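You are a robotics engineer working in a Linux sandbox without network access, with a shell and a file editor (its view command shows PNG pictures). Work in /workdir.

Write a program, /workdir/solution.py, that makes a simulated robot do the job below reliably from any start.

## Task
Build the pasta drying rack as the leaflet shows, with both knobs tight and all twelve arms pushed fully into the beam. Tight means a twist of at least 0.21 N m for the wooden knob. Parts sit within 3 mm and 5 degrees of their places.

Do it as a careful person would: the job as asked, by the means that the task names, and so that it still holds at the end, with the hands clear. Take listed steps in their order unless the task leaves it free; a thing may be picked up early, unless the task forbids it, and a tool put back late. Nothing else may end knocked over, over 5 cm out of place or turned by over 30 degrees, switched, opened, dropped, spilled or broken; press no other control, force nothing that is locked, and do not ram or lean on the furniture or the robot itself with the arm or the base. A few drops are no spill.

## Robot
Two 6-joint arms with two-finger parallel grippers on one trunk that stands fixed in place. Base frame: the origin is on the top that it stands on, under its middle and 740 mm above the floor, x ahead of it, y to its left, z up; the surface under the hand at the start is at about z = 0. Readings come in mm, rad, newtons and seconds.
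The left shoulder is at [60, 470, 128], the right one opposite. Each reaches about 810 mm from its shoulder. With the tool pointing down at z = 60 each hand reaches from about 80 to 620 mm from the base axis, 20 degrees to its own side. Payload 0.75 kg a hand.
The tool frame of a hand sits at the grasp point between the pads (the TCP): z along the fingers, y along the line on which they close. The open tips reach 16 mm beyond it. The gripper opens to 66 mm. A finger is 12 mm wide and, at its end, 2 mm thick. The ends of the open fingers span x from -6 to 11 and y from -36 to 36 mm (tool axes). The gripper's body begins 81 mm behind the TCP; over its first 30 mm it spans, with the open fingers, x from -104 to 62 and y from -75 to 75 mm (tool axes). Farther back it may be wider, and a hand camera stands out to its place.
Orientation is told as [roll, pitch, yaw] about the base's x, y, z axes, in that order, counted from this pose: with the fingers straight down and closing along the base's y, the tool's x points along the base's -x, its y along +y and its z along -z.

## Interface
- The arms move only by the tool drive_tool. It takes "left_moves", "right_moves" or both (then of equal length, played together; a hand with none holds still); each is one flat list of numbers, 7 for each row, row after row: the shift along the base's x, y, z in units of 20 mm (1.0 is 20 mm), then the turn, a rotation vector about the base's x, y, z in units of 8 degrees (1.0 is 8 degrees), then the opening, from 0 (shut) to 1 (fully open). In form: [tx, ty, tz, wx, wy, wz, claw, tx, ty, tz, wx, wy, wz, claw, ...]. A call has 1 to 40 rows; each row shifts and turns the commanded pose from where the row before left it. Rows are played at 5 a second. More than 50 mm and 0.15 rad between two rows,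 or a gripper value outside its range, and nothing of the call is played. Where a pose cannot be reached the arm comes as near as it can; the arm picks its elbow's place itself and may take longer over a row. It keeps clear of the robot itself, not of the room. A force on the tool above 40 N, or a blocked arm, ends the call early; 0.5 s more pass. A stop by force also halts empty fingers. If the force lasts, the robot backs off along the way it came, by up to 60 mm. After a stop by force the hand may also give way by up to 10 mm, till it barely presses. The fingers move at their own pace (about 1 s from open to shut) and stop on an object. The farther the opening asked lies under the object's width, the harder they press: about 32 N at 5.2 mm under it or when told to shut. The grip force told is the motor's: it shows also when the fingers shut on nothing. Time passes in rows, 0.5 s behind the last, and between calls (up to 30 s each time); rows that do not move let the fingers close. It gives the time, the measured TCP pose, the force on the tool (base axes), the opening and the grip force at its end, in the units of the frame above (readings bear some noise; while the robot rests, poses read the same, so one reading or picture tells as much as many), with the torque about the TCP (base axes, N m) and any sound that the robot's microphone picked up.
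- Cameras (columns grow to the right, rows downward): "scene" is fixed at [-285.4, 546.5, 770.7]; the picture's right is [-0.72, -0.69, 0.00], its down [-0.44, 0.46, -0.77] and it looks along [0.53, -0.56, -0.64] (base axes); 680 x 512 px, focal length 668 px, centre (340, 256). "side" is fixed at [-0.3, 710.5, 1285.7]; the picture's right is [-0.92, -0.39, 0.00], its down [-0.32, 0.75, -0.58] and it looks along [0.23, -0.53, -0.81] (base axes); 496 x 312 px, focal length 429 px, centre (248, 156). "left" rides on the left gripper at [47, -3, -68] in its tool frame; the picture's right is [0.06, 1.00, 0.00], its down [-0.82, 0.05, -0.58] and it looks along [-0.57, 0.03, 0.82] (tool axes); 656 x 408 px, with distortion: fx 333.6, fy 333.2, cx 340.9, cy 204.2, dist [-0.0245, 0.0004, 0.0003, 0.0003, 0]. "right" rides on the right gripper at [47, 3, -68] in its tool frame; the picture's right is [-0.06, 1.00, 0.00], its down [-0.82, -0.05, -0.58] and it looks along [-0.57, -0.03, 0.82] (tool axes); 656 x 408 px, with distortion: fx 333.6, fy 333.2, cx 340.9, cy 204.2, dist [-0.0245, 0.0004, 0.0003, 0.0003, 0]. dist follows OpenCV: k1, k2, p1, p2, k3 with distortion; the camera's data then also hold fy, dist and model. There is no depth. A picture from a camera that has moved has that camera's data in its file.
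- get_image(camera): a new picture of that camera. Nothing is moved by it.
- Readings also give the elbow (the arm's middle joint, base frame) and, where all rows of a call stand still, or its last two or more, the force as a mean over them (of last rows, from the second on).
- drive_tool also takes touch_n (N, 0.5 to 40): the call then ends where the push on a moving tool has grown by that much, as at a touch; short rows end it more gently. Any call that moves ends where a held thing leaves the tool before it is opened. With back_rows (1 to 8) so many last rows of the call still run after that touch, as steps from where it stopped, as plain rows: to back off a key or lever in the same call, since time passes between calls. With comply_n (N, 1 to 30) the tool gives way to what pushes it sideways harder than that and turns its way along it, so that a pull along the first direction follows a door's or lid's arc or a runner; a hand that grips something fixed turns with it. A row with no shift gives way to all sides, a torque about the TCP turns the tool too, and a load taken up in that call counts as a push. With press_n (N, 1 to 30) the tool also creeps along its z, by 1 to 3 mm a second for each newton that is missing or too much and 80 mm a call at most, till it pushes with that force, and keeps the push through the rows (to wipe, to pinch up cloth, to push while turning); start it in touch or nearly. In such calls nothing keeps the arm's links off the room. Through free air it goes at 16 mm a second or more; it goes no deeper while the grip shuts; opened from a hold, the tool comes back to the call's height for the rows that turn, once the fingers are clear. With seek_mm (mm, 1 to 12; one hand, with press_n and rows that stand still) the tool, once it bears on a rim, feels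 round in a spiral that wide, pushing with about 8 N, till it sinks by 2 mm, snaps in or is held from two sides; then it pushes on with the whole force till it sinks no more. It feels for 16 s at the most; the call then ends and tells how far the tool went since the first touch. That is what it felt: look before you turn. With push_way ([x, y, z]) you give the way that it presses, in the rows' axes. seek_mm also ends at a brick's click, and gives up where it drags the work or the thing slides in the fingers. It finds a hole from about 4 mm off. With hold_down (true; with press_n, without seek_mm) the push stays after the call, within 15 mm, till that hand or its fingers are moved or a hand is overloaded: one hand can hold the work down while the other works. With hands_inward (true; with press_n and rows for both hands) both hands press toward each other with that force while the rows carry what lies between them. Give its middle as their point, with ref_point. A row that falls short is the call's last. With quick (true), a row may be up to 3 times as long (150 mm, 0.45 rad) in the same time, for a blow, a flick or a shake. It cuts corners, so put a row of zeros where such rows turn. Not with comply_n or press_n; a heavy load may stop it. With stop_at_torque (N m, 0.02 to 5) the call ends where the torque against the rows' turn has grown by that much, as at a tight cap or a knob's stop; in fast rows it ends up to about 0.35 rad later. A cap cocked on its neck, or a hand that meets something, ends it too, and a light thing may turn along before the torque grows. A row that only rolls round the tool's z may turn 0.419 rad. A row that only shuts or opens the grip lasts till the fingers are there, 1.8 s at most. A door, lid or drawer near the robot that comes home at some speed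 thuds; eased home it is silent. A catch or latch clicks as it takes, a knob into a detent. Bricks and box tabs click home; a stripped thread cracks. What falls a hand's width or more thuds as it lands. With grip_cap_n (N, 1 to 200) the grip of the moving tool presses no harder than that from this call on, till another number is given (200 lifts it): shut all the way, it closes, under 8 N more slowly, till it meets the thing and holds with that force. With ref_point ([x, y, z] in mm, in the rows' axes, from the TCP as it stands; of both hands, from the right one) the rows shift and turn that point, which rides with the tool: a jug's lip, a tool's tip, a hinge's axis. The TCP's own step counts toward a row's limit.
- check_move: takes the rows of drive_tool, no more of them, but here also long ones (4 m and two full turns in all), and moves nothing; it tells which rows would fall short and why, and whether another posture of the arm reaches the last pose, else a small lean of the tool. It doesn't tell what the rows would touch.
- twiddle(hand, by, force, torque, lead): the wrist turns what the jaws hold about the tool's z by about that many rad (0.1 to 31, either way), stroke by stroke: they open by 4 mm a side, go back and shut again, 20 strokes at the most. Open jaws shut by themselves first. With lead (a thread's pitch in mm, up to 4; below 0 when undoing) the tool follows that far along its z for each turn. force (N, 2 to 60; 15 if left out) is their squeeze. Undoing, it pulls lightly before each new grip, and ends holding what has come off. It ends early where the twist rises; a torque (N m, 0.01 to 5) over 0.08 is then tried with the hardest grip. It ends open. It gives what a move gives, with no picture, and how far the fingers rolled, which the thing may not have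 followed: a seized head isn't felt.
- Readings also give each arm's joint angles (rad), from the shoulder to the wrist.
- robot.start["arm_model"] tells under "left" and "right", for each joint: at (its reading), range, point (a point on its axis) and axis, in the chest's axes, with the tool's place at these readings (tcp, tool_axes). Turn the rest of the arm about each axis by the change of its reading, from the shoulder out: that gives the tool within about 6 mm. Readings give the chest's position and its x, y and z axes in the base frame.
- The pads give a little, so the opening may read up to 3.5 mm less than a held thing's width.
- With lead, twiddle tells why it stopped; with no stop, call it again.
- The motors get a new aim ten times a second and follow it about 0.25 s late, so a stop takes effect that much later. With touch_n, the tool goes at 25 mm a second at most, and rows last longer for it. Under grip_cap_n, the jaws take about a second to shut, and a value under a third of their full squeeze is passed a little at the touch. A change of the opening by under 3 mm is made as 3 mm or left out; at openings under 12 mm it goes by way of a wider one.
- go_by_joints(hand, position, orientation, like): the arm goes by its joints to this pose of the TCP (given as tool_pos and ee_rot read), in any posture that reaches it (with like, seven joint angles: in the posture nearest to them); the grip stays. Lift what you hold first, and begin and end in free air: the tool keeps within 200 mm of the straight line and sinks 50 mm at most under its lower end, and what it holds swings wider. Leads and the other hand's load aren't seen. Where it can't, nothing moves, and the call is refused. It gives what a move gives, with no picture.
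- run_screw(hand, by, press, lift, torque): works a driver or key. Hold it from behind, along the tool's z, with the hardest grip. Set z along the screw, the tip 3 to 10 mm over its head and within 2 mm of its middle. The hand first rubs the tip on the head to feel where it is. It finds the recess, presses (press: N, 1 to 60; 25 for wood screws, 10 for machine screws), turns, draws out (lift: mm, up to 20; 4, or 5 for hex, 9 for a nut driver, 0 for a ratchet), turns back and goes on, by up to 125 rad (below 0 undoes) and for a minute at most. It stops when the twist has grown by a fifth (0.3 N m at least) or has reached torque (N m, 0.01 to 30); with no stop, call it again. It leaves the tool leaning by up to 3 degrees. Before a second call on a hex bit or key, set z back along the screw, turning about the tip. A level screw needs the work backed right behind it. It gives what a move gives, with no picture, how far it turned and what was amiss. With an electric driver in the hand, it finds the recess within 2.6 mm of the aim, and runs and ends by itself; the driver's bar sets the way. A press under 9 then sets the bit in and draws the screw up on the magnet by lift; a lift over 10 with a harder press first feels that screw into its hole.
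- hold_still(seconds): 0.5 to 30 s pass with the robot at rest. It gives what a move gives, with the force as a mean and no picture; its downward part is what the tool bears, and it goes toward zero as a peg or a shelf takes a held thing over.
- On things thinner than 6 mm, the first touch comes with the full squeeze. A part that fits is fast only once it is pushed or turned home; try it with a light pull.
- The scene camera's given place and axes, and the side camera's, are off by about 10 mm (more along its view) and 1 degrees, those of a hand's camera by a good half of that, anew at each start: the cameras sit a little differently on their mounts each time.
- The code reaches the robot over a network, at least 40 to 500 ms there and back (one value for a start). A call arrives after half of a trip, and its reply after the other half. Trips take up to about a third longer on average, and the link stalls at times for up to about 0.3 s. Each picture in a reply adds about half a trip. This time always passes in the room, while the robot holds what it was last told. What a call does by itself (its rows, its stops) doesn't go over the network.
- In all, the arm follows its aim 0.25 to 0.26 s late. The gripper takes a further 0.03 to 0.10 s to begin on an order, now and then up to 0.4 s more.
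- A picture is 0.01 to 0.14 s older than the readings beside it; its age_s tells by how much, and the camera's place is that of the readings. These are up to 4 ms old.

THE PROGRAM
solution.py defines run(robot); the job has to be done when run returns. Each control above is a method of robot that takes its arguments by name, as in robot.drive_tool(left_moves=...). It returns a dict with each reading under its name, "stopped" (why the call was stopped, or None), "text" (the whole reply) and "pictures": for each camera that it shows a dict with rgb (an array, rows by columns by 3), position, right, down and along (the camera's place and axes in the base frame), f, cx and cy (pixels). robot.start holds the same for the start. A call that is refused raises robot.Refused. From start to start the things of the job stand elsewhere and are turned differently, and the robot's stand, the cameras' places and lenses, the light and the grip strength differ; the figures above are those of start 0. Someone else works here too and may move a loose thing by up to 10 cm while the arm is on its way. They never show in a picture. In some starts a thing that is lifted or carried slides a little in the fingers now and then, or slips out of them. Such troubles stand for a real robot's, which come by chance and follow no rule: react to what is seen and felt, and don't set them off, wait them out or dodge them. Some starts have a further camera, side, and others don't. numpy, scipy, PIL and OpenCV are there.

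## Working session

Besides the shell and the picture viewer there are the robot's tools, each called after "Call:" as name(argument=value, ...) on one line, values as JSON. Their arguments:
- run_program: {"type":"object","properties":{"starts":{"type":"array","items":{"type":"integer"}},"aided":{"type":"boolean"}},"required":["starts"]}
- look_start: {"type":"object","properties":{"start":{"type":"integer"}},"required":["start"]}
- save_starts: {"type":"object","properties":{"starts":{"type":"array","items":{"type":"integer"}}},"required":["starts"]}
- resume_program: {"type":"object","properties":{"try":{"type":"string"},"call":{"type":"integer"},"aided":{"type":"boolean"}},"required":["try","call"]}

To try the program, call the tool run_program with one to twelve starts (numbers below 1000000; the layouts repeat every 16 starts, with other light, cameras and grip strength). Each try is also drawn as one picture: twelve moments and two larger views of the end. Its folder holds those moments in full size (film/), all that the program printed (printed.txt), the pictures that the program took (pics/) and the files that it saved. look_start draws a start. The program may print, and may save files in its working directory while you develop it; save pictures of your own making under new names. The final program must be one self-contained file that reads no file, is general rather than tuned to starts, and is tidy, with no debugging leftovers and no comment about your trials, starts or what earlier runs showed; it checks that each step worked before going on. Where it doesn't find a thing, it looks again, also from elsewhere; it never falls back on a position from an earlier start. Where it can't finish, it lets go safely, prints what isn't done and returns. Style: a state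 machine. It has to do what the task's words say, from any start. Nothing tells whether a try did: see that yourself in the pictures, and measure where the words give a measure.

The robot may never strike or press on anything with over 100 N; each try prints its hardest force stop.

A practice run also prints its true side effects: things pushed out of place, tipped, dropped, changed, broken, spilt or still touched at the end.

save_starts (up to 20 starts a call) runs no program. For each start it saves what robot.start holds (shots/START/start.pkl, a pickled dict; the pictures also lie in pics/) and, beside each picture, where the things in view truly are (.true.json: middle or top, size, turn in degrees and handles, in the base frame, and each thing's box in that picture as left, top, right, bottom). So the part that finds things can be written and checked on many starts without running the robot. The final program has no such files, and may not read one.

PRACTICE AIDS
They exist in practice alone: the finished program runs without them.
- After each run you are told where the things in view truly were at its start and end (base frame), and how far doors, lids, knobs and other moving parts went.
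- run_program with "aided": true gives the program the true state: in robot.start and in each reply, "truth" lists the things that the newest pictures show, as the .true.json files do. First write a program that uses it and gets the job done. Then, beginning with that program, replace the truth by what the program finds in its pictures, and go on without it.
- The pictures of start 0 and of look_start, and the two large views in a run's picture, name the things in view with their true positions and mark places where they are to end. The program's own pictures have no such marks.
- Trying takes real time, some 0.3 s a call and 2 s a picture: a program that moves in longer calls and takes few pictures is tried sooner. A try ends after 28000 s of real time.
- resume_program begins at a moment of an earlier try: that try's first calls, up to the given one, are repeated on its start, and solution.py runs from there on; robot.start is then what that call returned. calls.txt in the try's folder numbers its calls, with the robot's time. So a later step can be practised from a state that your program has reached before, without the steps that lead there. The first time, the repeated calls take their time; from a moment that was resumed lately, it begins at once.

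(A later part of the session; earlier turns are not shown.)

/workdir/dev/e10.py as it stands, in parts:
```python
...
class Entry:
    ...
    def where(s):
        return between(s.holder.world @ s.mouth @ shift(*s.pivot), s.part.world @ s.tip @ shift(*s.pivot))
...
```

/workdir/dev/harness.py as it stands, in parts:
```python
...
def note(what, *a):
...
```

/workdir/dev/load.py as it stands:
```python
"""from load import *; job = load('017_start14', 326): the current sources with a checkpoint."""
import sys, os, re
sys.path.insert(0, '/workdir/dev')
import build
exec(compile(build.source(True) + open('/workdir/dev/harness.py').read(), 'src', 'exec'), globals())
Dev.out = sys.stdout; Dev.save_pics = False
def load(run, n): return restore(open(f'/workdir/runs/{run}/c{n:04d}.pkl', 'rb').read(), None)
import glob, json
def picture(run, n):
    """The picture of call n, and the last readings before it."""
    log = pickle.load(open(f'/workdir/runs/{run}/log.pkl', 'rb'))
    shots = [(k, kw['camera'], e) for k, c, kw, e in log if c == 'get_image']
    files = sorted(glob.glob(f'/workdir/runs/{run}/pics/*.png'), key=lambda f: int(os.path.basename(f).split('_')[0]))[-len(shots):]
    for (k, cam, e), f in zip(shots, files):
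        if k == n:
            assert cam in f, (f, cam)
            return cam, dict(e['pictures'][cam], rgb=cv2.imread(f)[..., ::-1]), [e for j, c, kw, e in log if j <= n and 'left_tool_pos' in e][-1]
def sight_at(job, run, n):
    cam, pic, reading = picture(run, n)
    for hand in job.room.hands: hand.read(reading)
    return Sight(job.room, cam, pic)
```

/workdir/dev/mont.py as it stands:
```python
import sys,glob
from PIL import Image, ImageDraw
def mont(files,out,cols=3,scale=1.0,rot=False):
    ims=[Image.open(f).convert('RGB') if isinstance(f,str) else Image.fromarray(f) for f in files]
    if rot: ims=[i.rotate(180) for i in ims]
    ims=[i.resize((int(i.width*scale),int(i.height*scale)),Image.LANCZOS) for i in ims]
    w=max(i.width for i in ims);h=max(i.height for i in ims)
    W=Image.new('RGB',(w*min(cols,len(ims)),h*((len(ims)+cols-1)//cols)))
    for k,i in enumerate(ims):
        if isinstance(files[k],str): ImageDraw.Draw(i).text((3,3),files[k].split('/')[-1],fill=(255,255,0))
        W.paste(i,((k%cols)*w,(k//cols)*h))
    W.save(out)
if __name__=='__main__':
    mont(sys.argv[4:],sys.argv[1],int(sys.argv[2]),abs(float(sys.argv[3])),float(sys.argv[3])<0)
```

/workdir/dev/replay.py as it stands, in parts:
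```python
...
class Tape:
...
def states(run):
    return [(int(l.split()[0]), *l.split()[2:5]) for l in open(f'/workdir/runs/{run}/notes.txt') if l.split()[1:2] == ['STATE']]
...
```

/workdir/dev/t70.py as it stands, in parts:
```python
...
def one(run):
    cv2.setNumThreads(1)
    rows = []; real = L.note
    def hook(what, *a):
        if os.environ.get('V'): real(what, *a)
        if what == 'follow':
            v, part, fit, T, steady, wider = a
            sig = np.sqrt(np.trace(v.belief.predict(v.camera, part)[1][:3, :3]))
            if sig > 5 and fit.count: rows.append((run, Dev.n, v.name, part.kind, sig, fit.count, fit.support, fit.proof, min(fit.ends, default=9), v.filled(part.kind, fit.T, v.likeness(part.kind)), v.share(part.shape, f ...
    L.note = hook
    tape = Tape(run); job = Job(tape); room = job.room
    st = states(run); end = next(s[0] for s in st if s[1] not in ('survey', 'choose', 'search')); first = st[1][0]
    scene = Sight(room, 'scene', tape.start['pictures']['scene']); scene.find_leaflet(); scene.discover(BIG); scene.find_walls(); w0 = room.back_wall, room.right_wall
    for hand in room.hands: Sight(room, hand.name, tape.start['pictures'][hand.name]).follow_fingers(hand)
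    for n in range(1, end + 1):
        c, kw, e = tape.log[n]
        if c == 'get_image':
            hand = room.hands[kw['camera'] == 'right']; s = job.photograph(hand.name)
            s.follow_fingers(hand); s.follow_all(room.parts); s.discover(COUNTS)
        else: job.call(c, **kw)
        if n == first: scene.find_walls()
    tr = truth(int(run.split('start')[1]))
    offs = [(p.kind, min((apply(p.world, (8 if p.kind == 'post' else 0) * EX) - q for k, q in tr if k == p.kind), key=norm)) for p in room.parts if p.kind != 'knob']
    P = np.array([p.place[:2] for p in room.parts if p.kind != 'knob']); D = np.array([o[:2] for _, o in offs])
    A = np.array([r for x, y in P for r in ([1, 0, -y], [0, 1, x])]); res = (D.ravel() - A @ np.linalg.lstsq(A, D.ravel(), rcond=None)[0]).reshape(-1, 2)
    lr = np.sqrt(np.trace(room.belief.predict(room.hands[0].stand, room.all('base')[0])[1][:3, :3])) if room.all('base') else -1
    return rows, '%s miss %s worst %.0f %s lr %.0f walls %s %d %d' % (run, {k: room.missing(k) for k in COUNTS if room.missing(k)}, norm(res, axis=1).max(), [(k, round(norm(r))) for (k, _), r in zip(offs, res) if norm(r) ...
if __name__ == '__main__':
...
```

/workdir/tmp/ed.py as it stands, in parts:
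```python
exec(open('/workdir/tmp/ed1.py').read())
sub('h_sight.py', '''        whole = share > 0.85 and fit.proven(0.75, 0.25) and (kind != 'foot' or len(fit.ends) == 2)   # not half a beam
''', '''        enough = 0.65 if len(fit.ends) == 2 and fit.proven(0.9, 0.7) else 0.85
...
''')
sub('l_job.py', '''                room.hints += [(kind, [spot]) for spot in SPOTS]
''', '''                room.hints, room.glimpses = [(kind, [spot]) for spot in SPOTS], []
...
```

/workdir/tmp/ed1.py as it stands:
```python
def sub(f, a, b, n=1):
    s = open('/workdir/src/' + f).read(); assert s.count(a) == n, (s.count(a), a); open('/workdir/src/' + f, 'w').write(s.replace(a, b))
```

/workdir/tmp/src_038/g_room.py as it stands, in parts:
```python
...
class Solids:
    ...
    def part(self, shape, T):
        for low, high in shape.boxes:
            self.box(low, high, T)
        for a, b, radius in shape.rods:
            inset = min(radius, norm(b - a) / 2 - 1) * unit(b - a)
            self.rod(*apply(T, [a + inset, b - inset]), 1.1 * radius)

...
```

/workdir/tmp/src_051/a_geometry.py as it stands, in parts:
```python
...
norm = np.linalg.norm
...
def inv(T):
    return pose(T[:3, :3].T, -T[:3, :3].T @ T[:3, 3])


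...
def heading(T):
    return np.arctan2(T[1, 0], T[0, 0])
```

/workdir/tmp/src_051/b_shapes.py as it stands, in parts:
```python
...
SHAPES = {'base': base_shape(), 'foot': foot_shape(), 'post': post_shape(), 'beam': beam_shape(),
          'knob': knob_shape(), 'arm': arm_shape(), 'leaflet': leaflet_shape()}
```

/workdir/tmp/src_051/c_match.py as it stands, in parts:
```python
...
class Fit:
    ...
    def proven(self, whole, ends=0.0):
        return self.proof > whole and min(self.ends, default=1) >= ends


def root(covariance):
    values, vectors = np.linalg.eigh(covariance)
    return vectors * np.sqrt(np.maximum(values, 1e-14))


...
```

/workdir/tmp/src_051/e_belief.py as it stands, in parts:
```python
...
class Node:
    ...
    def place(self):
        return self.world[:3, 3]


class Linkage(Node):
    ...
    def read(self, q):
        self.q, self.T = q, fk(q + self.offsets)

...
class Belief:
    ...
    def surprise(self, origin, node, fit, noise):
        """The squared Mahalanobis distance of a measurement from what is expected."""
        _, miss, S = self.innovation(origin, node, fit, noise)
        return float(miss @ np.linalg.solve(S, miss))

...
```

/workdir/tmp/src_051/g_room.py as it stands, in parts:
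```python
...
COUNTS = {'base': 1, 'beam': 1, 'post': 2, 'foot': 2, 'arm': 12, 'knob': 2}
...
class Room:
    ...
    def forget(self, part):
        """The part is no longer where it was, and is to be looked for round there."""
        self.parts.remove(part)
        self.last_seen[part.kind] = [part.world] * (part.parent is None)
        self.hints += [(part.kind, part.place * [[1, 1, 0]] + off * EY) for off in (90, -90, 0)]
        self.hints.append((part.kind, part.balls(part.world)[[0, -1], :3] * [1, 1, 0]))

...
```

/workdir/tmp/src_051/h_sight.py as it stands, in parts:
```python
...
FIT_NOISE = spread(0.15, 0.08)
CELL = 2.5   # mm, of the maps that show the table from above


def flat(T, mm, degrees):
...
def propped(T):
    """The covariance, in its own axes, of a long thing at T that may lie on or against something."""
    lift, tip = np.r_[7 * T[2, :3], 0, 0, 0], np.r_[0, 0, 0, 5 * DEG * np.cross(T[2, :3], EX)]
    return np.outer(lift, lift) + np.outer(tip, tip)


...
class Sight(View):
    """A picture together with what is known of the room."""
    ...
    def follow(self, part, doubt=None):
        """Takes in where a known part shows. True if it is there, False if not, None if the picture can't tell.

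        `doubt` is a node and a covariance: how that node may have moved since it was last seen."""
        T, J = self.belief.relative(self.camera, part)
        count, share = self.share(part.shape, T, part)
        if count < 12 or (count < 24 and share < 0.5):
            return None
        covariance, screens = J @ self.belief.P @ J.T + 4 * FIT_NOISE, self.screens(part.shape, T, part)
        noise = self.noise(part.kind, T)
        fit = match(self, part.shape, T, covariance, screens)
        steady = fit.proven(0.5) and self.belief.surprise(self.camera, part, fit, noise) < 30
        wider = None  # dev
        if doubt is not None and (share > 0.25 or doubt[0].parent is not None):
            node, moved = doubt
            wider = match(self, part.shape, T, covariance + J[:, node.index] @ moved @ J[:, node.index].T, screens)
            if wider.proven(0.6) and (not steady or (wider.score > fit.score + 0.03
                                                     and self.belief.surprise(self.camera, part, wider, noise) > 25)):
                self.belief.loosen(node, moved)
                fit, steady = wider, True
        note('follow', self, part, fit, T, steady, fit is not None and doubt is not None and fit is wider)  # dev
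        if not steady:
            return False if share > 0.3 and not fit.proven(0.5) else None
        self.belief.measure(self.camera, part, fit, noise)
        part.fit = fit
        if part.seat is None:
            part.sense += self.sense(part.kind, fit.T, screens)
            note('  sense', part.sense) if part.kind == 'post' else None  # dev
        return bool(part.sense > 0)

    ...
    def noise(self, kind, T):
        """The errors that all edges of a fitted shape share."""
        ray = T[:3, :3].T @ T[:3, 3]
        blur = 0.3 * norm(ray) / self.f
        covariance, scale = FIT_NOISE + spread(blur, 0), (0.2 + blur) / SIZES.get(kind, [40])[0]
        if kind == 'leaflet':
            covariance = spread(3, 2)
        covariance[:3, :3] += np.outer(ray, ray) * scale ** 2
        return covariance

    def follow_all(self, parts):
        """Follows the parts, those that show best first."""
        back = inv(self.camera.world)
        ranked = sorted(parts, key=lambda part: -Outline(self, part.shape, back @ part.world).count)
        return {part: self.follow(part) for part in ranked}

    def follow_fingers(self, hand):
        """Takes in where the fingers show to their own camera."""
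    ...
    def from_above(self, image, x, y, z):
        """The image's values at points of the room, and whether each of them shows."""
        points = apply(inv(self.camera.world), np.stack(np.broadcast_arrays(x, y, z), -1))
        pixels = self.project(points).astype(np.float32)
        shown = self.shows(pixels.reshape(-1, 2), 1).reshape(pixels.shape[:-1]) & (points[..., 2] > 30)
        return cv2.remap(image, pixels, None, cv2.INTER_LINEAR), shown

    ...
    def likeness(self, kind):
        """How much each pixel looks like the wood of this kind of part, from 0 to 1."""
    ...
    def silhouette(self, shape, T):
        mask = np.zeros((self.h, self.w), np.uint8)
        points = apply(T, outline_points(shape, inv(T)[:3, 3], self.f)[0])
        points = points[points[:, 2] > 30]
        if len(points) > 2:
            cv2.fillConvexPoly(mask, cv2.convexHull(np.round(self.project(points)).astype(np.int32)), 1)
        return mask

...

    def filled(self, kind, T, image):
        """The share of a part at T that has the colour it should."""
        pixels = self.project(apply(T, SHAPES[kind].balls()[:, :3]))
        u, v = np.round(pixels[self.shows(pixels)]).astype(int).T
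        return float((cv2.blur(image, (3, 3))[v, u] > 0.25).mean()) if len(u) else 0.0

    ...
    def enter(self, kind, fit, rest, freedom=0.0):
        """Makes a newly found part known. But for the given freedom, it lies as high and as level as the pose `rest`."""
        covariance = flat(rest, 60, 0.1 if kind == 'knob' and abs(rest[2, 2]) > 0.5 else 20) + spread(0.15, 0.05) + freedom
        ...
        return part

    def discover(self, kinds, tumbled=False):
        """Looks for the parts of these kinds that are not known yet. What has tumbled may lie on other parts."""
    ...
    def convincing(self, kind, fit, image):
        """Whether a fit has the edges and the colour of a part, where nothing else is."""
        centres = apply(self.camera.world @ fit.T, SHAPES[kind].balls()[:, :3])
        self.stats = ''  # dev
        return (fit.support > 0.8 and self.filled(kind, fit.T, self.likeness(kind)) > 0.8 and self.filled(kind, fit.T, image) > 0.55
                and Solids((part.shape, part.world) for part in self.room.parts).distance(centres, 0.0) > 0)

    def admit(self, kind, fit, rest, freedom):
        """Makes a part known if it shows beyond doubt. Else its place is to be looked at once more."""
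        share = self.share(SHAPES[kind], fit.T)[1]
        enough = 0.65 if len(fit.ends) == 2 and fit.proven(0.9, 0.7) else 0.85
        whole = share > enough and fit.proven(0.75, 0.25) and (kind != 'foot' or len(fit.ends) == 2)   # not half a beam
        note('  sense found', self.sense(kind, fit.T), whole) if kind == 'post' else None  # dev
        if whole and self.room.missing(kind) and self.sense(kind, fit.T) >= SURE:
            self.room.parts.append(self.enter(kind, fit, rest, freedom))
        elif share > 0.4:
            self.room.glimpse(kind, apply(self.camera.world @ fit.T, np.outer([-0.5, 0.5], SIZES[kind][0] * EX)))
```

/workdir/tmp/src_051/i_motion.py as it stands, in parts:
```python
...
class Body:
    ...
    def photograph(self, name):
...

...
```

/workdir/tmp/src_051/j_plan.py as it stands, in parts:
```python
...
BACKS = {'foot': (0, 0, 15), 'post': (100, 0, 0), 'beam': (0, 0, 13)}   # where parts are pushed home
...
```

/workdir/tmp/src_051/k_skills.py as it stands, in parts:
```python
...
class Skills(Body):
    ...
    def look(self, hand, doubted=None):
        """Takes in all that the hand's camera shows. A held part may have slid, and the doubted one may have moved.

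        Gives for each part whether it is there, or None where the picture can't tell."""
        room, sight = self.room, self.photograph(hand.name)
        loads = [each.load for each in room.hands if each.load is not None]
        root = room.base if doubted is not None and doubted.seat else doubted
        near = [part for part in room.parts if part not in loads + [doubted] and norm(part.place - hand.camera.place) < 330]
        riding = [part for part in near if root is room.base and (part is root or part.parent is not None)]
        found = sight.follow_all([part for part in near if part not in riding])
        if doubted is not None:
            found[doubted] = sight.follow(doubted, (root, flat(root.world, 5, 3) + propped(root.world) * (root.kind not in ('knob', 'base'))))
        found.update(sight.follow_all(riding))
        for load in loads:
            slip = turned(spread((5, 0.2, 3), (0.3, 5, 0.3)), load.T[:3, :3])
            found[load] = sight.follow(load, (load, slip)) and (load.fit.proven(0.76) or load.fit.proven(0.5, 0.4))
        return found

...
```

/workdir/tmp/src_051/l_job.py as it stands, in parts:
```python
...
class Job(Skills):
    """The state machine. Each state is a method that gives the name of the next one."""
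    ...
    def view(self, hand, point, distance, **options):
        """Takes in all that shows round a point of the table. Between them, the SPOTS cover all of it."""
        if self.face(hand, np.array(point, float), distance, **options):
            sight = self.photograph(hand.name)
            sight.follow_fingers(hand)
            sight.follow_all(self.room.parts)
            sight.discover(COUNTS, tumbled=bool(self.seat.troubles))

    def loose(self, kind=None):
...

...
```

View /workdir/tmp/m.png

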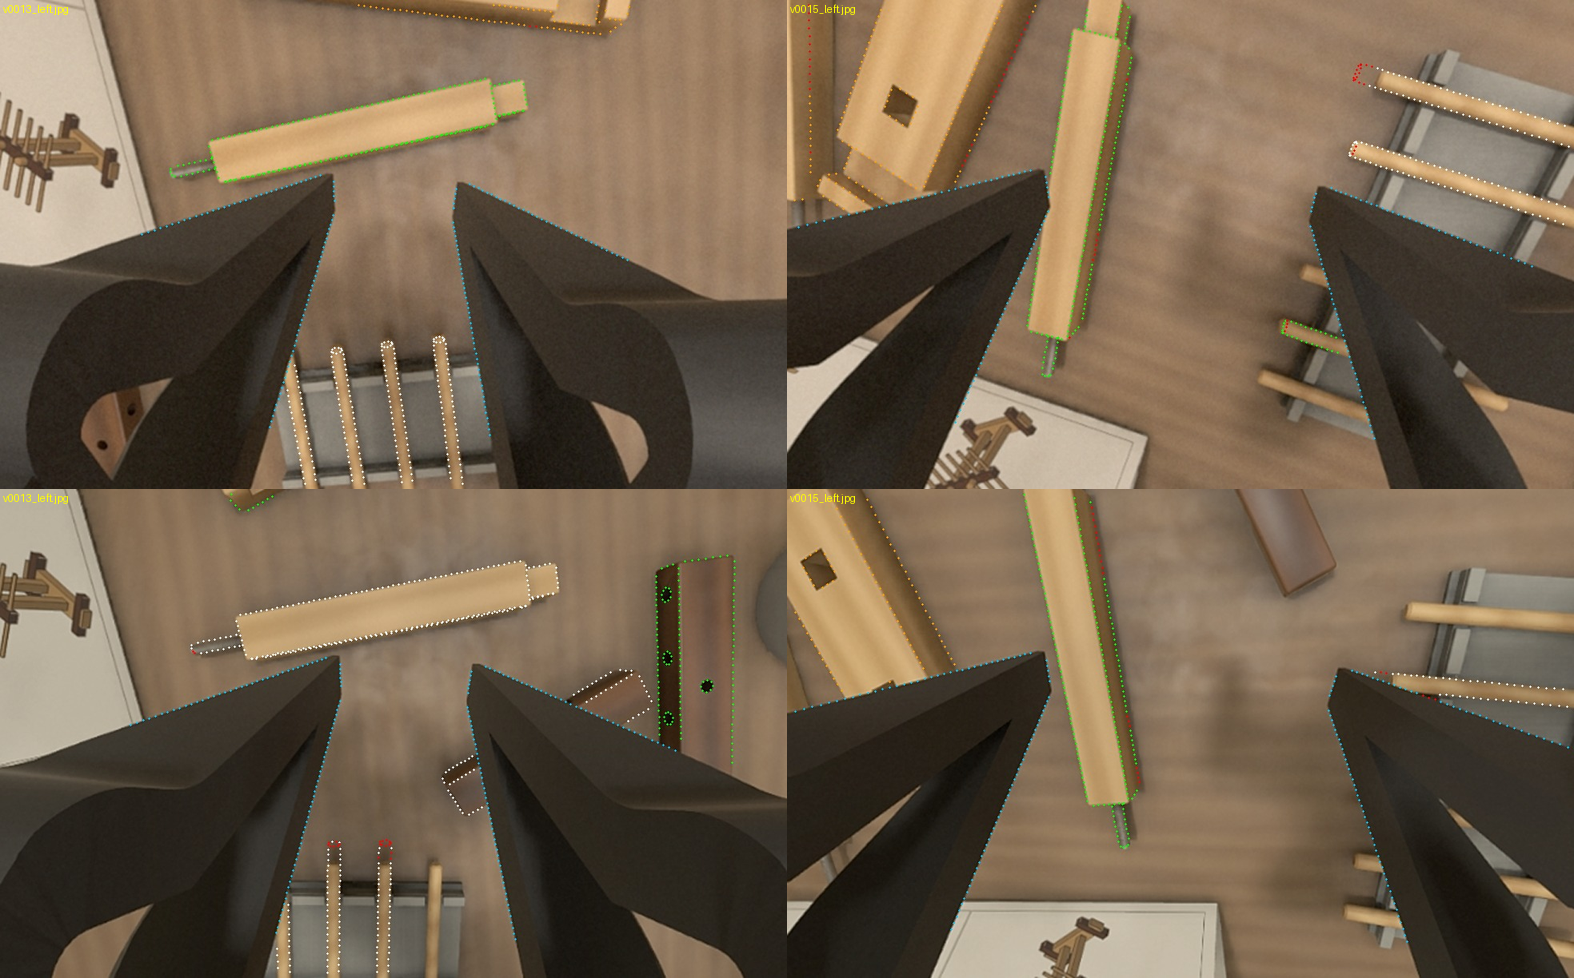

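```bash
cd /workdir; sed -n '/^class Outline/,/^class Fit/p' src/c_match.py; sed -n '1,75p' src/b_shapes.py
```

```text
class Outline:
    """The visible edge points of a shape at pose T in a camera's axes, and how they move with T."""

    def __init__(self, view, shape, T, others=()):
        eye = inv(T)[:3, 3]
        points, tangents, dark, edge = outline_points(shape, eye, view.f)
        seen = apply(T, points)
        keep = (seen[:, 2] > 25) & view.shows(view.project(seen)) & ~blocked(shape, eye, points)
        for other, back in others:
            keep[keep] = ~blocked(other, back[:3, 3], apply(back, seen[keep]), 0.2)
        self.points, self.edge, seen = points[keep], edge[keep], seen[keep]
        self.count = len(seen)
        crosswise = (np.abs(points[:, 0]) > 70) & (np.abs(tangents[:, 0]) < 0.1)
        self.end = (np.sign(points[:, 0]) * np.where(dark.any(1), np.abs(points[:, 2]) > 12, crosswise))[keep]
        self.pixels = view.project(seen)
        self.bias = np.hypot(0.22, 0.13 * view.f / seen[:, 2])   # pixels by which a whole edge may show amiss
        lens = np.zeros((self.count, 2, 3))
        lens[:, 0, 0] = lens[:, 1, 1] = view.f / seen[:, 2]
        lens[:, :, 2] = -view.f * seen[:, :2] / seen[:, 2:] ** 2
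        lens = lens @ T[:3, :3]
        self.motion = np.concatenate([lens, np.cross(self.points[:, None], lens)], 2)
        along = np.einsum('nij,nj->ni', lens, tangents[keep])
        self.normals = along[:, ::-1] * [-1, 1] / np.maximum(norm(along, axis=1, keepdims=True), 1e-9)
        self.polarity = np.sign(np.einsum('ni,nij,nj->n', self.normals, lens, dark[keep]))
        self.jacobian = np.einsum('ni,nij->nj', self.normals, self.motion)


class Fit:
from a_geometry import *  # dev


# ---------------------------------------------------------------- the parts' shapes

class Shape:
    """Edges to look for, and solids that hide things, in a part's own axes."""

    def __init__(self):
        self.lines = []   # from, to, the normals of the two faces, the way to the darker side
        self.rings = []   # centre, outward axis, radius, the slopes of the two faces, whether it rims a dark hole
        self.cones = []   # from, to, the radius at either
        self.rods = []    # from, to, radius
        self.boxes = []   # low corner, high corner

    def line(self, a, b, n1, n2, dark=(0, 0, 0)):
        self.lines.append(np.array([a, b, n1, n2, dark], float))

    def box(self, low, high):
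        self.boxes.append(np.array([low, high], float))

    def prism(self, outline, half):
        """Edges of a counter-clockwise (x, z) outline drawn out along y."""
        points = [np.array([x, 0, z], float) for x, z in outline]
        sides = list(zip(points, points[1:] + points[:1]))
        normals = [unit(np.cross(EY, b - a)) for a, b in sides]
        for i, (a, b) in enumerate(sides):
            self.line(a - half * EY, a + half * EY, normals[i], normals[i - 1])
            for s in (-1, 1):
                self.line(a + s * half * EY, b + s * half * EY, normals[i], s * EY)

    def block(self, x0, x1, half, z0, z1):
        self.prism([(x0, z0), (x1, z0), (x1, z1), (x0, z1)], half)
        self.box((x0, -half, z0), (x1, half, z1))

    def ring(self, centre, axis, radius, slopes=(0, 90), hole=False):
        self.rings.append((np.array(centre, float), np.array(axis, float), radius, np.multiply(slopes, DEG), hole))

    def rod(self, a, b, radius, bevel):
        a, b = np.array(a, float), np.array(b, float)
        self.rods.append((a, b, radius))
        self.cones.append((a, b, radius, radius))
        self.ring(a, unit(a - b), radius - bevel)
        self.ring(b, unit(b - a), radius - bevel)

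    def balls(self):
        """Rows of x, y, z and radius that roughly fill the shape."""
        out = []
        for low, high in self.boxes:
            radius = min(high - low) / 2
            counts = np.ceil((high - low - 2 * radius) / (1.6 * radius) - 0.01).astype(int) + 1
            grid = np.meshgrid(*[np.linspace(a + radius, b - radius, n) for a, b, n in zip(low, high, counts)])
            out += [(*p, 1.25 * radius) for p in np.reshape(grid, (3, -1)).T]
        for a, b, radius in self.rods:
            inset = min(radius, norm(b - a) / 2) * unit(b - a)
            out += [(*p, 1.2 * radius) for p in np.linspace(a + inset, b - inset, int(norm(b - a) / 14) + 1)]
        return np.array(out)


# Long parts lie along their own x. Outer sizes are those that show, a little inside the rounded edges.
SLOT_X, POST_X = 105.0, 46.0
ARM_XS = (-115.0, -69.0, -23.0, 23.0, 69.0, 115.0)
TENON, STUD = 22.0, 40.0


def base_shape():
    s = Shape()
    a, b, end, m = SLOT_X - 15.35, SLOT_X + 15.2, 134.2, 10.05
    s.prism([(-end, -14.3), (end, -14.3), (end, 15), (b, 15), (b, 0.4), (a, 0.4), (a, 15),
             (-a, 15), (-a, 0.4), (-b, 0.4), (-b, 15), (-end, 15)], 34.7)
    for x0, x1, top in ((-end, end, 0.4), (-a, a, 15), (b, end, 15), (-end, -b, 15)):
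        s.box((x0, -34.7, -14.3), (x1, 34.7, top))
    for x in (-POST_X, POST_X):
        for out in (EX, EY, -EX, -EY):
            middle, along = np.array([x, 0, 15]) + m * out, np.cross(EZ, out)
```

```bash
cd /workdir/dev; cat > t71.py <<'EOF'
from replay import *
import warnings; warnings.simplefilter('ignore')
def walls(self):
    redness = np.log((self.smooth[..., 0] + 4) / (self.smooth[..., 1] + 4)); out = []
    for wall, (x, y) in (('back_wall', np.mgrid[600:950:2, -600:400:6]), ('right_wall', np.mgrid[-540:-880:-2, 100:640:4][::-1])):
        values, shown = self.from_above(redness, x, y, 0)
        profile = np.percentile(np.where(shown, cv2.blur(values, (5, 1)), 0), 85, axis=1)
        end = np.argmax(np.cumsum(profile - (profile[:25].mean() + profile[-50:].mean()) / 2))
        out.append(int((x if wall == 'back_wall' else y)[min(end + 5, len(x) - 1), 0])); 
        out.append(round(float(profile[:25].mean() - profile[-50:].mean()), 2))
    return out
L.note = lambda *a: None
res = {}
for r in sorted(g for p in ('038', '039', '042', '047', '051') for g in glob.glob(f'/workdir/runs/{p}*')):
    run = os.path.basename(r); s = int(run.split('start')[1]); tape = Tape(run); st = states(run)
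    row = []
    for n in (0, st[1][0]):
        job = Job(tape)
        if n:
            try: job.room.cameras['scene'].T = load(run, n).room.cameras['scene'].T
            except Exception as e: row.append(None); continue
        row.append(walls(Sight(job.room, 'scene', tape.start['pictures']['scene'])))
    res.setdefault(s % 16, []).append((s, row[0][::2], row[1] and row[1][::2], min(row[0][1::2])))
for k in sorted(res): print(k, *res[k])
EOF
python3 t71.py | tr -d ',[]'
```

```text
0 (16 728 -692 710 -640 0.12) (32 696 -642 712 -636 0.13) (48 712 -660 714 -634 0.13)
1 (17 714 -610 712 -628 0.14) (33 696 -634 708 -630 0.13) (49 742 -718 712 -634 0.13)
2 (18 756 -696 760 -690 0.13) (34 774 -724 758 -688 0.12) (50 740 -674 758 -692 0.12)
3 (19 712 -628 708 -632 0.12) (35 686 -676 708 -630 0.14) (51 724 -662 720 -634 0.11)
4 (20 750 -630 750 -682 0.14) (36 728 -660 756 -682 0.12) (68 740 -710 754 -686 0.13)
5 (21 740 -680 756 -684 0.12) (37 760 -724 758 -684 0.13) (69 732 -626 758 -684 0.15)
6 (22 768 -638 760 -628 0.14) (38 736 -652 762 -628 0.14) (70 744 -634 758 -630 0.14)
7 (23 748 -724 754 -688 0.14) (39 742 -692 758 -672 0.13) (55 780 -692 750 -672 0.12) (71 732 -628 752 -674 0.13)
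8 (24 714 -588 710 -638 0.1) (40 684 -726 692 -644 0.13) (56 710 -614 708 -632 0.13) (72 690 -658 708 -638 0.14)
9 (25 750 -676 756 -680 0.13) (41 748 -724 760 -682 0.13) (73 796 -674 810 -652 0.13)
10 (26 774 -688 760 -684 0.12) (42 790 -724 758 -682 0.12) (58 736 -680 752 -686 0.12) (74 754 -630 760 -678 0.13)
11 (27 754 -728 754 -682 0.13) (43 726 -632 734 -640 0.13) (59 730 -664 744 -678 0.12) (75 748 -670 756 -680 0.13)
12 (28 776 -694 758 -682 0.13) (44 650 -680 656 -708 0.04) (76 742 -646 754 -680 0.12)
13 (29 776 -700 758 -690 0.14) (45 760 -632 756 -684 0.13) (77 708 -694 718 -684 0.09)
14 (30 738 -598 758 -634 0.13) (46 768 -614 760 -628 0.13) (78 712 -568 760 -630 0.03)
15 (31 754 -648 758 -678 0.12) (47 784 -682 760 -684 0.13) (79 798 -716 762 -684 0.13)
```

```bash
cd /workdir; cat > tmp/ed9.py <<'EOF'
exec(open('/workdir/tmp/ed1.py').read())
F = 'h_sight.py'
sub(F, '''        redness = np.log((self.smooth[..., 0] + 4) / (self.smooth[..., 1] + 4))
        behind = 620 if self.room.leaflet is None else self.room.leaflet.place[0] + 100
        for wall, (x, y) in (('back_wall', np.mgrid[behind:950:2, -600:400:6]),
                             ('right_wall', np.mgrid[-540:-880:-2, 100:640:4][::-1])):
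            values, shown = self.from_above(redness, x, y, 0)
            values = cv2.blur(values, (1, 7))
            drop = (np.clip(values[:-8] - values[8:], -0.15, 0.15) * (shown[:-8] & shown[8:])).mean(1)
            if drop.max() > 0.008:
                setattr(self.room, wall, float((x if wall == 'back_wall' else y)[min(np.argmax(drop) + 9, len(x) - 1), 0]))
''', '''        redness = cv2.blur(np.log((self.smooth[..., 0] + 4) / (self.smooth[..., 1] + 4)), (3, 3))
        table, beyond = (np.median(values[shown]) for low, high in ((100, 500), (820, 950))
                         for values, shown in [self.from_above(redness, *np.mgrid[low:high:6, -600:330:6], 0)])
        red = (redness > (table + beyond) / 2).astype(np.float32)
        for wall, (x, y) in (('back_wall', np.mgrid[560:950:2, -600:330:4]), ('right_wall', np.mgrid[-500:-880:-2, 100:640:4][::-1])):
            on_table = np.multiply(*self.from_above(red, x, y, 0)).mean(1)
            end = np.argmax(np.cumsum(np.minimum(on_table / on_table.max(), 0.5) - 0.25))
            setattr(self.room, wall, float((x + 8 if wall == 'back_wall' else y - 8)[end, 0]))
''')
sub(F, '''        steady = fit.proven(0.5) and self.belief.surprise(self.camera, part, fit, noise) < 30
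''', '''        steady = fit.proven(0.5) and self.belief.surprise(self.camera, part, fit, noise) < 30
        if np.trace(covariance[:3, :3]) > VAGUE ** 2:
            steady = steady and fit.count > 40 and fit.proven(0.85, 0.5) and self.filled(part.kind, fit.T) > 0.6
''')
sub(F, '''CELL = 2.5   # mm, of the maps that show the table from above
''', '''CELL = 2.5     # mm, of the maps that show the table from above
VAGUE = 12.0   # mm of doubt about a part's place, from which on other things may be mistaken for it
''')
sub(F, '''        covariance[:3, :3] += np.outer(ray, ray) * scale ** 2
        return covariance
''', '''        if kind in ('post', 'foot', 'beam') and min(np.abs(np.abs(ray[1:]) - 15)) < 0.4 * blur * norm(ray):
            covariance[3, 3] += (blur / 3) ** 2   # the edges of a side that shows as a sliver can't be told apart
        covariance[:3, :3] += np.outer(ray, ray) * scale ** 2
        return covariance
''')
sub(F, '''    def filled(self, kind, T, image):
        """The share of a part at T that has the colour it should."""
''', '''    def filled(self, kind, T, image=None):
        """The share of a part at T that has the colour it should."""
        image = self.likeness(kind) if image is None else image
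''')
sub(F, "self.filled(kind, fit.T, self.likeness(kind)) > 0.8 and", "self.filled(kind, fit.T) > 0.8 and")
sub(F, "(kind != 'foot' or len(fit.ends) == 2)   # not half a beam", "(kind == 'knob' or len(fit.ends) == 2)")
sub(F, "            self.room.parts.append(self.enter(kind, fit, rest, freedom))\n", "            self.room.parts.append(self.enter(kind, fit, rest, freedom))\n            note('ADMIT', self.name, kind, self.room.parts[-1].index.start // 6, 'p%.2f' % fit.proof, np.array(fit.ends))  # dev\n")
sub('k_skills.py', "propped(root.world) * (root.kind not in ('knob', 'base'))", "propped(root.world) * (root.kind in BACKS)")
EOF
python3 tmp/ed9.py; cd dev; sed -i "s/^L.note = lambda.*/&\ndef walls(s): s.find_walls(); return [int(s.room.back_wall), 0, int(s.room.right_wall), 0]/; s/, min(row\[0\]\[1::2\])//" t71.py; python3 t71.py | tr -d ',[]'
python3 - <<'EOF'
s = open('t70.py').read()
s = s.replace("if sig > 5 and fit.count:", "if fit.count and (sig > 5 or not steady or min(fit.ends, default=9) < 0.2):").replace("v.name, part.kind, sig", "v.name, part.kind + str(part.index.start // 6), sig")
s = s.replace("[(k, round(norm(r))) for (k, _), r in zip(offs, res) if norm(r) > 9]", "[(k, round(norm(r))) for (k, _), r in zip(offs, res) if norm(r) > 7]").replace("offs = [(p.kind,", "offs = [(p.kind + str(p.index.start // 6),")
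open('t70.py', 'w').write(s)
EOF
export OMP_NUM_THREADS=1 OPENBLAS_NUM_THREADS=1; timeout 500 python3 t70.py ../tmp/t70b.pkl 051 047 042 039 038 2>&1 | grep -v -E "miss \{\} worst . \[\]" | cut -c1-150 | sed 's/_start/ /; s/ walls.*//'
```

```text
0 (16 736 -692 710 -640) (32 696 -644 710 -636) (48 728 -664 716 -636)
1 (17 716 -612 716 -630) (33 700 -638 714 -630) (49 742 -718 712 -636)
2 (18 754 -696 758 -688) (34 772 -724 758 -686) (50 740 -672 758 -692)
3 (19 716 -630 712 -634) (35 696 -678 710 -632) (51 710 -666 722 -640)
4 (20 748 -630 752 -682) (36 728 -660 754 -682) (68 738 -710 752 -686)
5 (21 740 -680 756 -684) (37 762 -724 758 -684) (69 734 -628 758 -684)
6 (22 772 -640 762 -630) (38 744 -652 762 -628) (70 744 -636 758 -630)
7 (23 756 -724 758 -686) (39 748 -692 760 -670) (55 780 -694 754 -674) (71 734 -628 756 -676)
8 (24 716 -582 712 -640) (40 690 -736 704 -664) (56 710 -616 710 -634) (72 690 -656 710 -638)
9 (25 750 -678 754 -682) (41 748 -724 758 -680) (73 796 -676 826 -650)
10 (26 774 -688 760 -682) (42 790 -724 758 -682) (58 738 -682 752 -688) (74 754 -632 760 -678)
11 (27 752 -728 752 -682) (43 724 -632 732 -640) (59 736 -670 750 -684) (75 752 -670 756 -680)
12 (28 776 -694 758 -684) (44 652 -682 656 -706) (76 742 -650 754 -682)
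13 (29 776 -700 760 -690) (45 760 -638 756 -684) (77 744 -698 754 -686)
14 (30 742 -600 760 -636) (46 768 -614 760 -630) (78 718 -562 766 -634)
15 (31 764 -654 762 -682) (47 784 -686 762 -688) (79 800 -720 762 -686)
051 68 miss {} worst 9 [('foot15', 9)] lr 7
051 70 miss {'arm': 3} worst 2 [] lr 7
051 71 miss {'arm': 1} worst 2 [] lr 7
051 73 miss {'knob': 1} worst 3 [] lr 7
051 75 miss {'arm': 1} worst 2 [] lr 7
051 76 miss {'beam': 1, 'arm': 1} worst 4 [] lr 7
051 78 miss {'arm': 2} worst 2 [] lr 7
047 45 miss {'arm': 3} worst 2 [] lr 7
047 47 miss {'arm': 1} worst 3 [] lr 6
047 49 miss {'arm': 1} worst 2 [] lr 6
047 50 miss {'arm': 1} worst 2 [] lr 6
047 51 miss {} worst 20 [('post10', 11), ('foot12', 20)] lr 7
047 55 miss {'beam': 1} worst 437 [('base10', 29), ('post11', 42), ('post12', 20), ('foot13', 437), ('foot14', 12), ('arm17', 8), ('arm19', 8), (
047 59 miss {'arm': 4} worst 2 [] lr 7
042 32 miss {'arm': 1} worst 3 [] lr 6
042 33 miss {'arm': 2} worst 2 [] lr 6
042 35 miss {'arm': 1} worst 2 [] lr 7
042 37 miss {'knob': 1} worst 2 [] lr 6
042 38 miss {'arm': 1} worst 2 [] lr 7
042 41 miss {'arm': 1} worst 2 [] lr 7
042 42 miss {'arm': 4} worst 3 [] lr 7
039 30 miss {'arm': 2} worst 2 [] lr 7
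038 16 miss {'arm': 1} worst 2 [] lr 7
038 17 miss {'arm': 2} worst 2 [] lr 7
038 18 miss {'arm': 3} worst 2 [] lr 7
038 20 miss {'arm': 2, 'knob': 1} worst 2 [] lr 7
038 21 miss {'arm': 1, 'knob': 1} worst 2 [] lr 7
038 22 miss {'arm': 1} worst 2 [] lr 7
038 24 miss {'arm': 1} worst 2 [] lr 6
038 25 miss {'arm': 1} worst 2 [] lr 7
038 26 miss {'arm': 4} worst 2 [] lr 7
038 27 miss {'arm': 1} worst 2 [] lr 7
```

```bash
cd /workdir/dev; python3 - <<'EOF'
import pickle, numpy as np
rows = pickle.load(open('../tmp/t70b.pkl', 'rb'))
def show(r): print(r[0][9:], r[1], r[2][0], r[3], 'sig%.0f n%d s%.2f p%.2f e%.2f f%.2f sh%.2f %s d%.0f chi%.0f' % r[4:])
for r in rows:
    if (not r[11] or r[8] < 0.2) and (r[10] > 0.3 or r[4] > 12): show(r)
EOF
cd ..; python3 dev/mont.py tmp/m.png 3 0.65 runs/047_start44/v0000_scene.jpg runs/047_start51/v0000_scene.jpg runs/047_start55/v0000_scene.jpg
```

```text
68 2 r foot15 sig3 n131 s0.60 p0.43 e0.50 f1.00 sh1.00 False d2 chi3
68 8 r foot15 sig5 n123 s0.77 p0.71 e0.62 f1.00 sh1.00 False d9 chi44
68 10 r foot15 sig2 n52 s0.70 p0.47 e0.67 f1.00 sh0.49 False d5 chi14
73 2 r foot11 sig35 n63 s0.99 p1.00 e1.00 f0.00 sh0.42 False d51 chi13
73 4 r foot11 sig35 n144 s0.93 p0.88 e0.00 f0.00 sh0.95 False d51 chi11
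73 6 r foot11 sig37 n121 s0.95 p0.92 e0.33 f0.00 sh1.00 False d47 chi40
73 6 r beam10 sig43 n28 s1.00 p1.00 e1.00 f1.00 sh0.18 False d30 chi8
76 26 l arm21 sig1 n78 s0.98 p1.00 e1.00 f1.00 sh1.00 False d4 chi50
76 26 l arm22 sig1 n78 s0.97 p1.00 e1.00 f1.00 sh1.00 False d4 chi46
76 26 l arm23 sig1 n78 s0.99 p1.00 e1.00 f1.00 sh1.00 False d4 chi33
76 26 l arm25 sig1 n76 s1.00 p1.00 e1.00 f1.00 sh1.00 False d4 chi31
44 2 r foot11 sig37 n21 s1.00 p1.00 e1.00 f1.00 sh0.16 False d9 chi9
44 4 r foot11 sig36 n30 s0.96 p1.00 e1.00 f1.00 sh0.21 False d6 chi11
44 13 l beam10 sig7 n111 s0.41 p0.08 e0.00 f1.00 sh0.44 False d8 chi9
51 2 r foot12 sig36 n83 s0.66 p0.43 e0.59 f0.96 sh0.62 False d28 chi7
51 4 r post10 sig2 n179 s0.88 p0.77 e0.07 f0.70 sh0.78 True d1 chi5
51 4 r foot12 sig3 n94 s0.63 p0.34 e0.00 f0.83 sh0.67 False d3 chi2
51 6 r post10 sig1 n182 s0.82 p0.79 e0.00 f0.79 sh1.00 True d1 chi9
51 6 r foot12 sig3 n43 s0.62 p0.31 e0.00 f1.00 sh0.35 False d6 chi11
51 8 r post10 sig4 n90 s0.90 p0.91 e0.00 f0.62 sh0.54 True d2 chi6
51 8 r foot12 sig3 n82 s0.50 p0.24 e0.00 f0.64 sh0.67 False d4 chi3
51 15 l post10 sig1 n52 s0.75 p0.77 e0.00 f0.50 sh0.34 True d1 chi5
55 17 l foot13 sig4 n110 s0.80 p0.79 e0.00 f1.00 sh1.00 True d2 chi7
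55 19 l foot13 sig3 n111 s0.69 p0.64 e0.12 f1.00 sh0.85 False d12 chi32
55 30 l foot13 sig1 n36 s0.72 p0.61 e0.00 f1.00 sh0.35 True d1 chi5
55 34 l foot13 sig1 n59 s0.69 p0.44 e0.00 f1.00 sh0.57 False d1 chi16
55 46 l foot13 sig2 n122 s0.65 p0.47 e0.00 f1.00 sh0.96 False d5 chi23
55 50 l foot13 sig2 n151 s0.62 p0.38 e0.00 f1.00 sh0.90 False d4 chi9
55 54 l foot13 sig1 n70 s0.85 p0.93 e1.00 f1.00 sh0.77 False d5 chi53
55 62 l foot13 sig2 n145 s0.63 p0.40 e0.00 f1.00 sh0.92 False d1 chi10
55 64 l foot13 sig1 n40 s0.76 p0.50 e0.43 f1.00 sh0.37 False d0 chi3
56 33 l post21 sig1 n148 s0.99 p0.98 e0.00 f1.00 sh0.65 True d1 chi3
39 13 l beam10 sig30 n37 s0.98 p1.00 e1.00 f1.00 sh0.19 False d26 chi6
39 15 l beam10 sig29 n27 s1.00 p1.00 e1.00 f1.00 sh0.12 False d23 chi2
18 13 l post12 sig29 n211 s0.99 p0.99 e0.79 f0.93 sh1.00 False d17 chi49
20 4 r post13 sig1 n160 s0.99 p0.97 e0.00 f1.00 sh0.68 True d1 chi4
```

View /workdir/tmp/m.png

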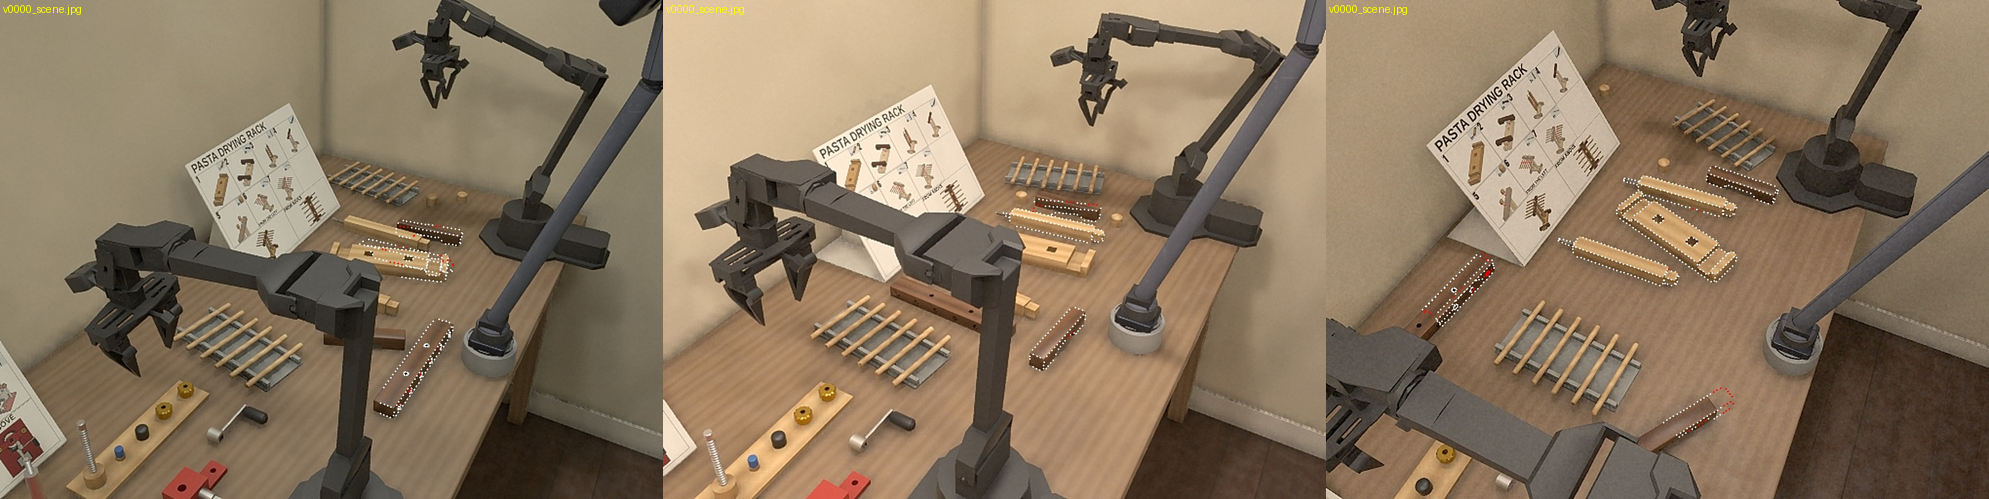

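```bash
cd /workdir; cat > tmp/ed10.py <<'EOF'
exec(open('/workdir/tmp/ed1.py').read())
F = 'h_sight.py'
sub(F, '''        red = (redness > (table + beyond) / 2).astype(np.float32)
        for wall, (x, y) in (('back_wall', np.mgrid[560:950:2, -600:330:4]), ('right_wall', np.mgrid[-500:-880:-2, 100:640:4][::-1])):
            on_table = np.multiply(*self.from_above(red, x, y, 0)).mean(1)
            end = np.argmax(np.cumsum(np.minimum(on_table / on_table.max(), 0.5) - 0.25))
''', '''        votes = (redness > (table + beyond) / 2) - np.float32(0.25)
        if self.room.leaflet is not None:
            votes[self.silhouette(SHAPES['leaflet'], inv(self.camera.world) @ self.room.leaflet.world) > 0] = 0
        for wall, (x, y) in (('back_wall', np.mgrid[560:950:2, -600:600:4]), ('right_wall', np.mgrid[-500:-880:-2, 100:640:4][::-1])):
            end = np.argmax(np.cumsum(np.multiply(*self.from_above(votes, x, y, 0)).sum(1)))
''')
sub(F, "*np.mgrid[low:high:6, -600:330:6], 0)])", "*np.mgrid[low:high:6, -600:600:6], 0)])")
sub(F, '''        steady = fit.proven(0.5) and self.belief.surprise(self.camera, part, fit, noise) < 30
        if np.trace(covariance[:3, :3]) > VAGUE ** 2:
            steady = steady and fit.count > 40 and fit.proven(0.85, 0.5) and self.filled(part.kind, fit.T) > 0.6
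''', '''        shown = fit.proven(0.5)
        if np.trace(covariance[:3, :3]) > VAGUE ** 2:
            shown = fit.count > 20 and fit.proven(0.85, 0.5) and self.filled(part.kind, fit.T) > 0.6
        steady = shown and self.belief.surprise(self.camera, part, fit, noise) < 30
''')
sub(F, "return False if share > 0.3 and not fit.proven(0.5) else None", "return False if share > 0.3 and not shown else None")
sub(F, "shown = fit.count > 20 and fit.proven(0.85, 0.5)", "shown = share > 0.25 and fit.proven(0.85, 0.5)")
sub('l_job.py', '''            sight.follow_all(self.room.parts)
            sight.discover(COUNTS''', '''            for part, seen in sight.follow_all(self.room.parts).items():
                mistaken = seen is False or seen and not part.fit.proven(0.5, 0.15)
                if mistaken and self.state == 'survey':
                    self.room.forget(part)
            sight.discover(COUNTS''')
s = open('/workdir/dev/t70.py').read()
s = s.replace("""hand = room.hands[kw['camera'] == 'right']; s = job.photograph(hand.name)
            s.follow_fingers(hand); s.follow_all(room.parts); s.discover(COUNTS)""", """job.face = lambda *a, **k: True; job.state = 'survey' if n <= first else 'search'; job.view(room.hands[kw['camera'] == 'right'], (0, 0, 0), 0)""")
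open('/workdir/dev/t70.py', 'w').write(s)
EOF
python3 tmp/ed10.py; cd dev; python3 t71.py | tr -d ',[]'
export OMP_NUM_THREADS=1 OPENBLAS_NUM_THREADS=1; timeout 500 python3 t70.py ../tmp/t70b.pkl 051 047 2>&1 | grep -v -E "miss \{('arm': .)?\} worst . \[\]" | cut -c1-150 | sed 's/_start/ /'
python3 - <<'EOF'
from load import *
job = load('051_start76', 1106); room = job.room
print([(p.place.round(), np.degrees(heading(p.world)).round()) for p in job.loose()], room.back_wall, room.right_wall, room.last_seen)
job = load('051_start76', 1100); room = job.room; print([(p.index.start // 6, p.place.round(), np.degrees(heading(p.world)).round()) for p in job.loose()], [(T[:3,3].round(), a, b) for T, a, b in room.trays])
EOF
```

```text
0 (16 728 -692 708 -640) (32 694 -644 710 -636) (48 712 -664 714 -636)
1 (17 714 -610 712 -630) (33 696 -638 708 -630) (49 740 -718 712 -634)
2 (18 752 -696 756 -688) (34 772 -724 756 -686) (50 738 -672 758 -692)
3 (19 710 -630 706 -634) (35 684 -678 706 -630) (51 738 -664 722 -638)
4 (20 748 -630 750 -682) (36 726 -658 754 -682) (68 738 -710 752 -686)
5 (21 740 -680 754 -684) (37 758 -724 756 -682) (69 732 -626 756 -684)
6 (22 768 -640 760 -630) (38 732 -650 762 -628) (70 744 -636 758 -630)
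7 (23 754 -724 758 -686) (39 748 -692 760 -670) (55 780 -694 752 -674) (71 730 -628 756 -676)
8 (24 712 -580 712 -636) (40 716 -732 714 -654) (56 708 -616 708 -634) (72 688 -656 708 -638)
9 (25 748 -678 754 -682) (41 748 -724 758 -682) (73 794 -676 804 -650)
10 (26 774 -688 760 -682) (42 788 -724 756 -682) (58 736 -682 752 -688) (74 754 -632 758 -678)
11 (27 750 -728 752 -682) (43 724 -632 734 -640) (59 734 -668 746 -682) (75 748 -670 754 -680)
12 (28 774 -692 758 -682) (44 752 -680 778 -704) (76 742 -650 752 -682)
13 (29 776 -698 758 -688) (45 758 -626 754 -684) (77 706 -698 750 -686)
14 (30 734 -600 758 -636) (46 766 -614 760 -630) (78 732 -562 760 -632)
15 (31 756 -654 760 -682) (47 784 -686 762 -688) (79 800 -720 762 -686)
051 76 miss {'beam': 1, 'arm': 1} worst 4 [] lr 7 walls [ 754. -672.] 756 -684
047 51 miss {'foot': 1} worst 2 [] lr 7 walls [ 724. -652.] 730 -638
[] 755.6730853785659 -680.0 {'foot': [array([[   1.  ,   -0.01,    0.04,  269.08],
       [   0.04,    0.  ,   -1.  , -402.75],
       [   0.01,    1.  ,    0.  ,   15.07],
       [   0.  ,    0.  ,    0.  ,    1.  ]])], 'arm': [array([[  0.19,  -0.98,  -0.  , 534.  ],
       [  0.98,   0.19,  -0.  , 191.78],
       [  0.  ,   0.  ,   1.  ,  19.  ],
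       [  0.  ,   0.  ,   0.  ,   1.  ]])]}
[(27, array([534., 192.,  19.]), np.float64(79.0))] [(array([ 530., -544.,   19.]), np.float64(-98.68405852741682), np.float64(220.0)), (array([335., 234.,  19.]), np.float64(-220.0), np.float64(15.732382413027096))]
```

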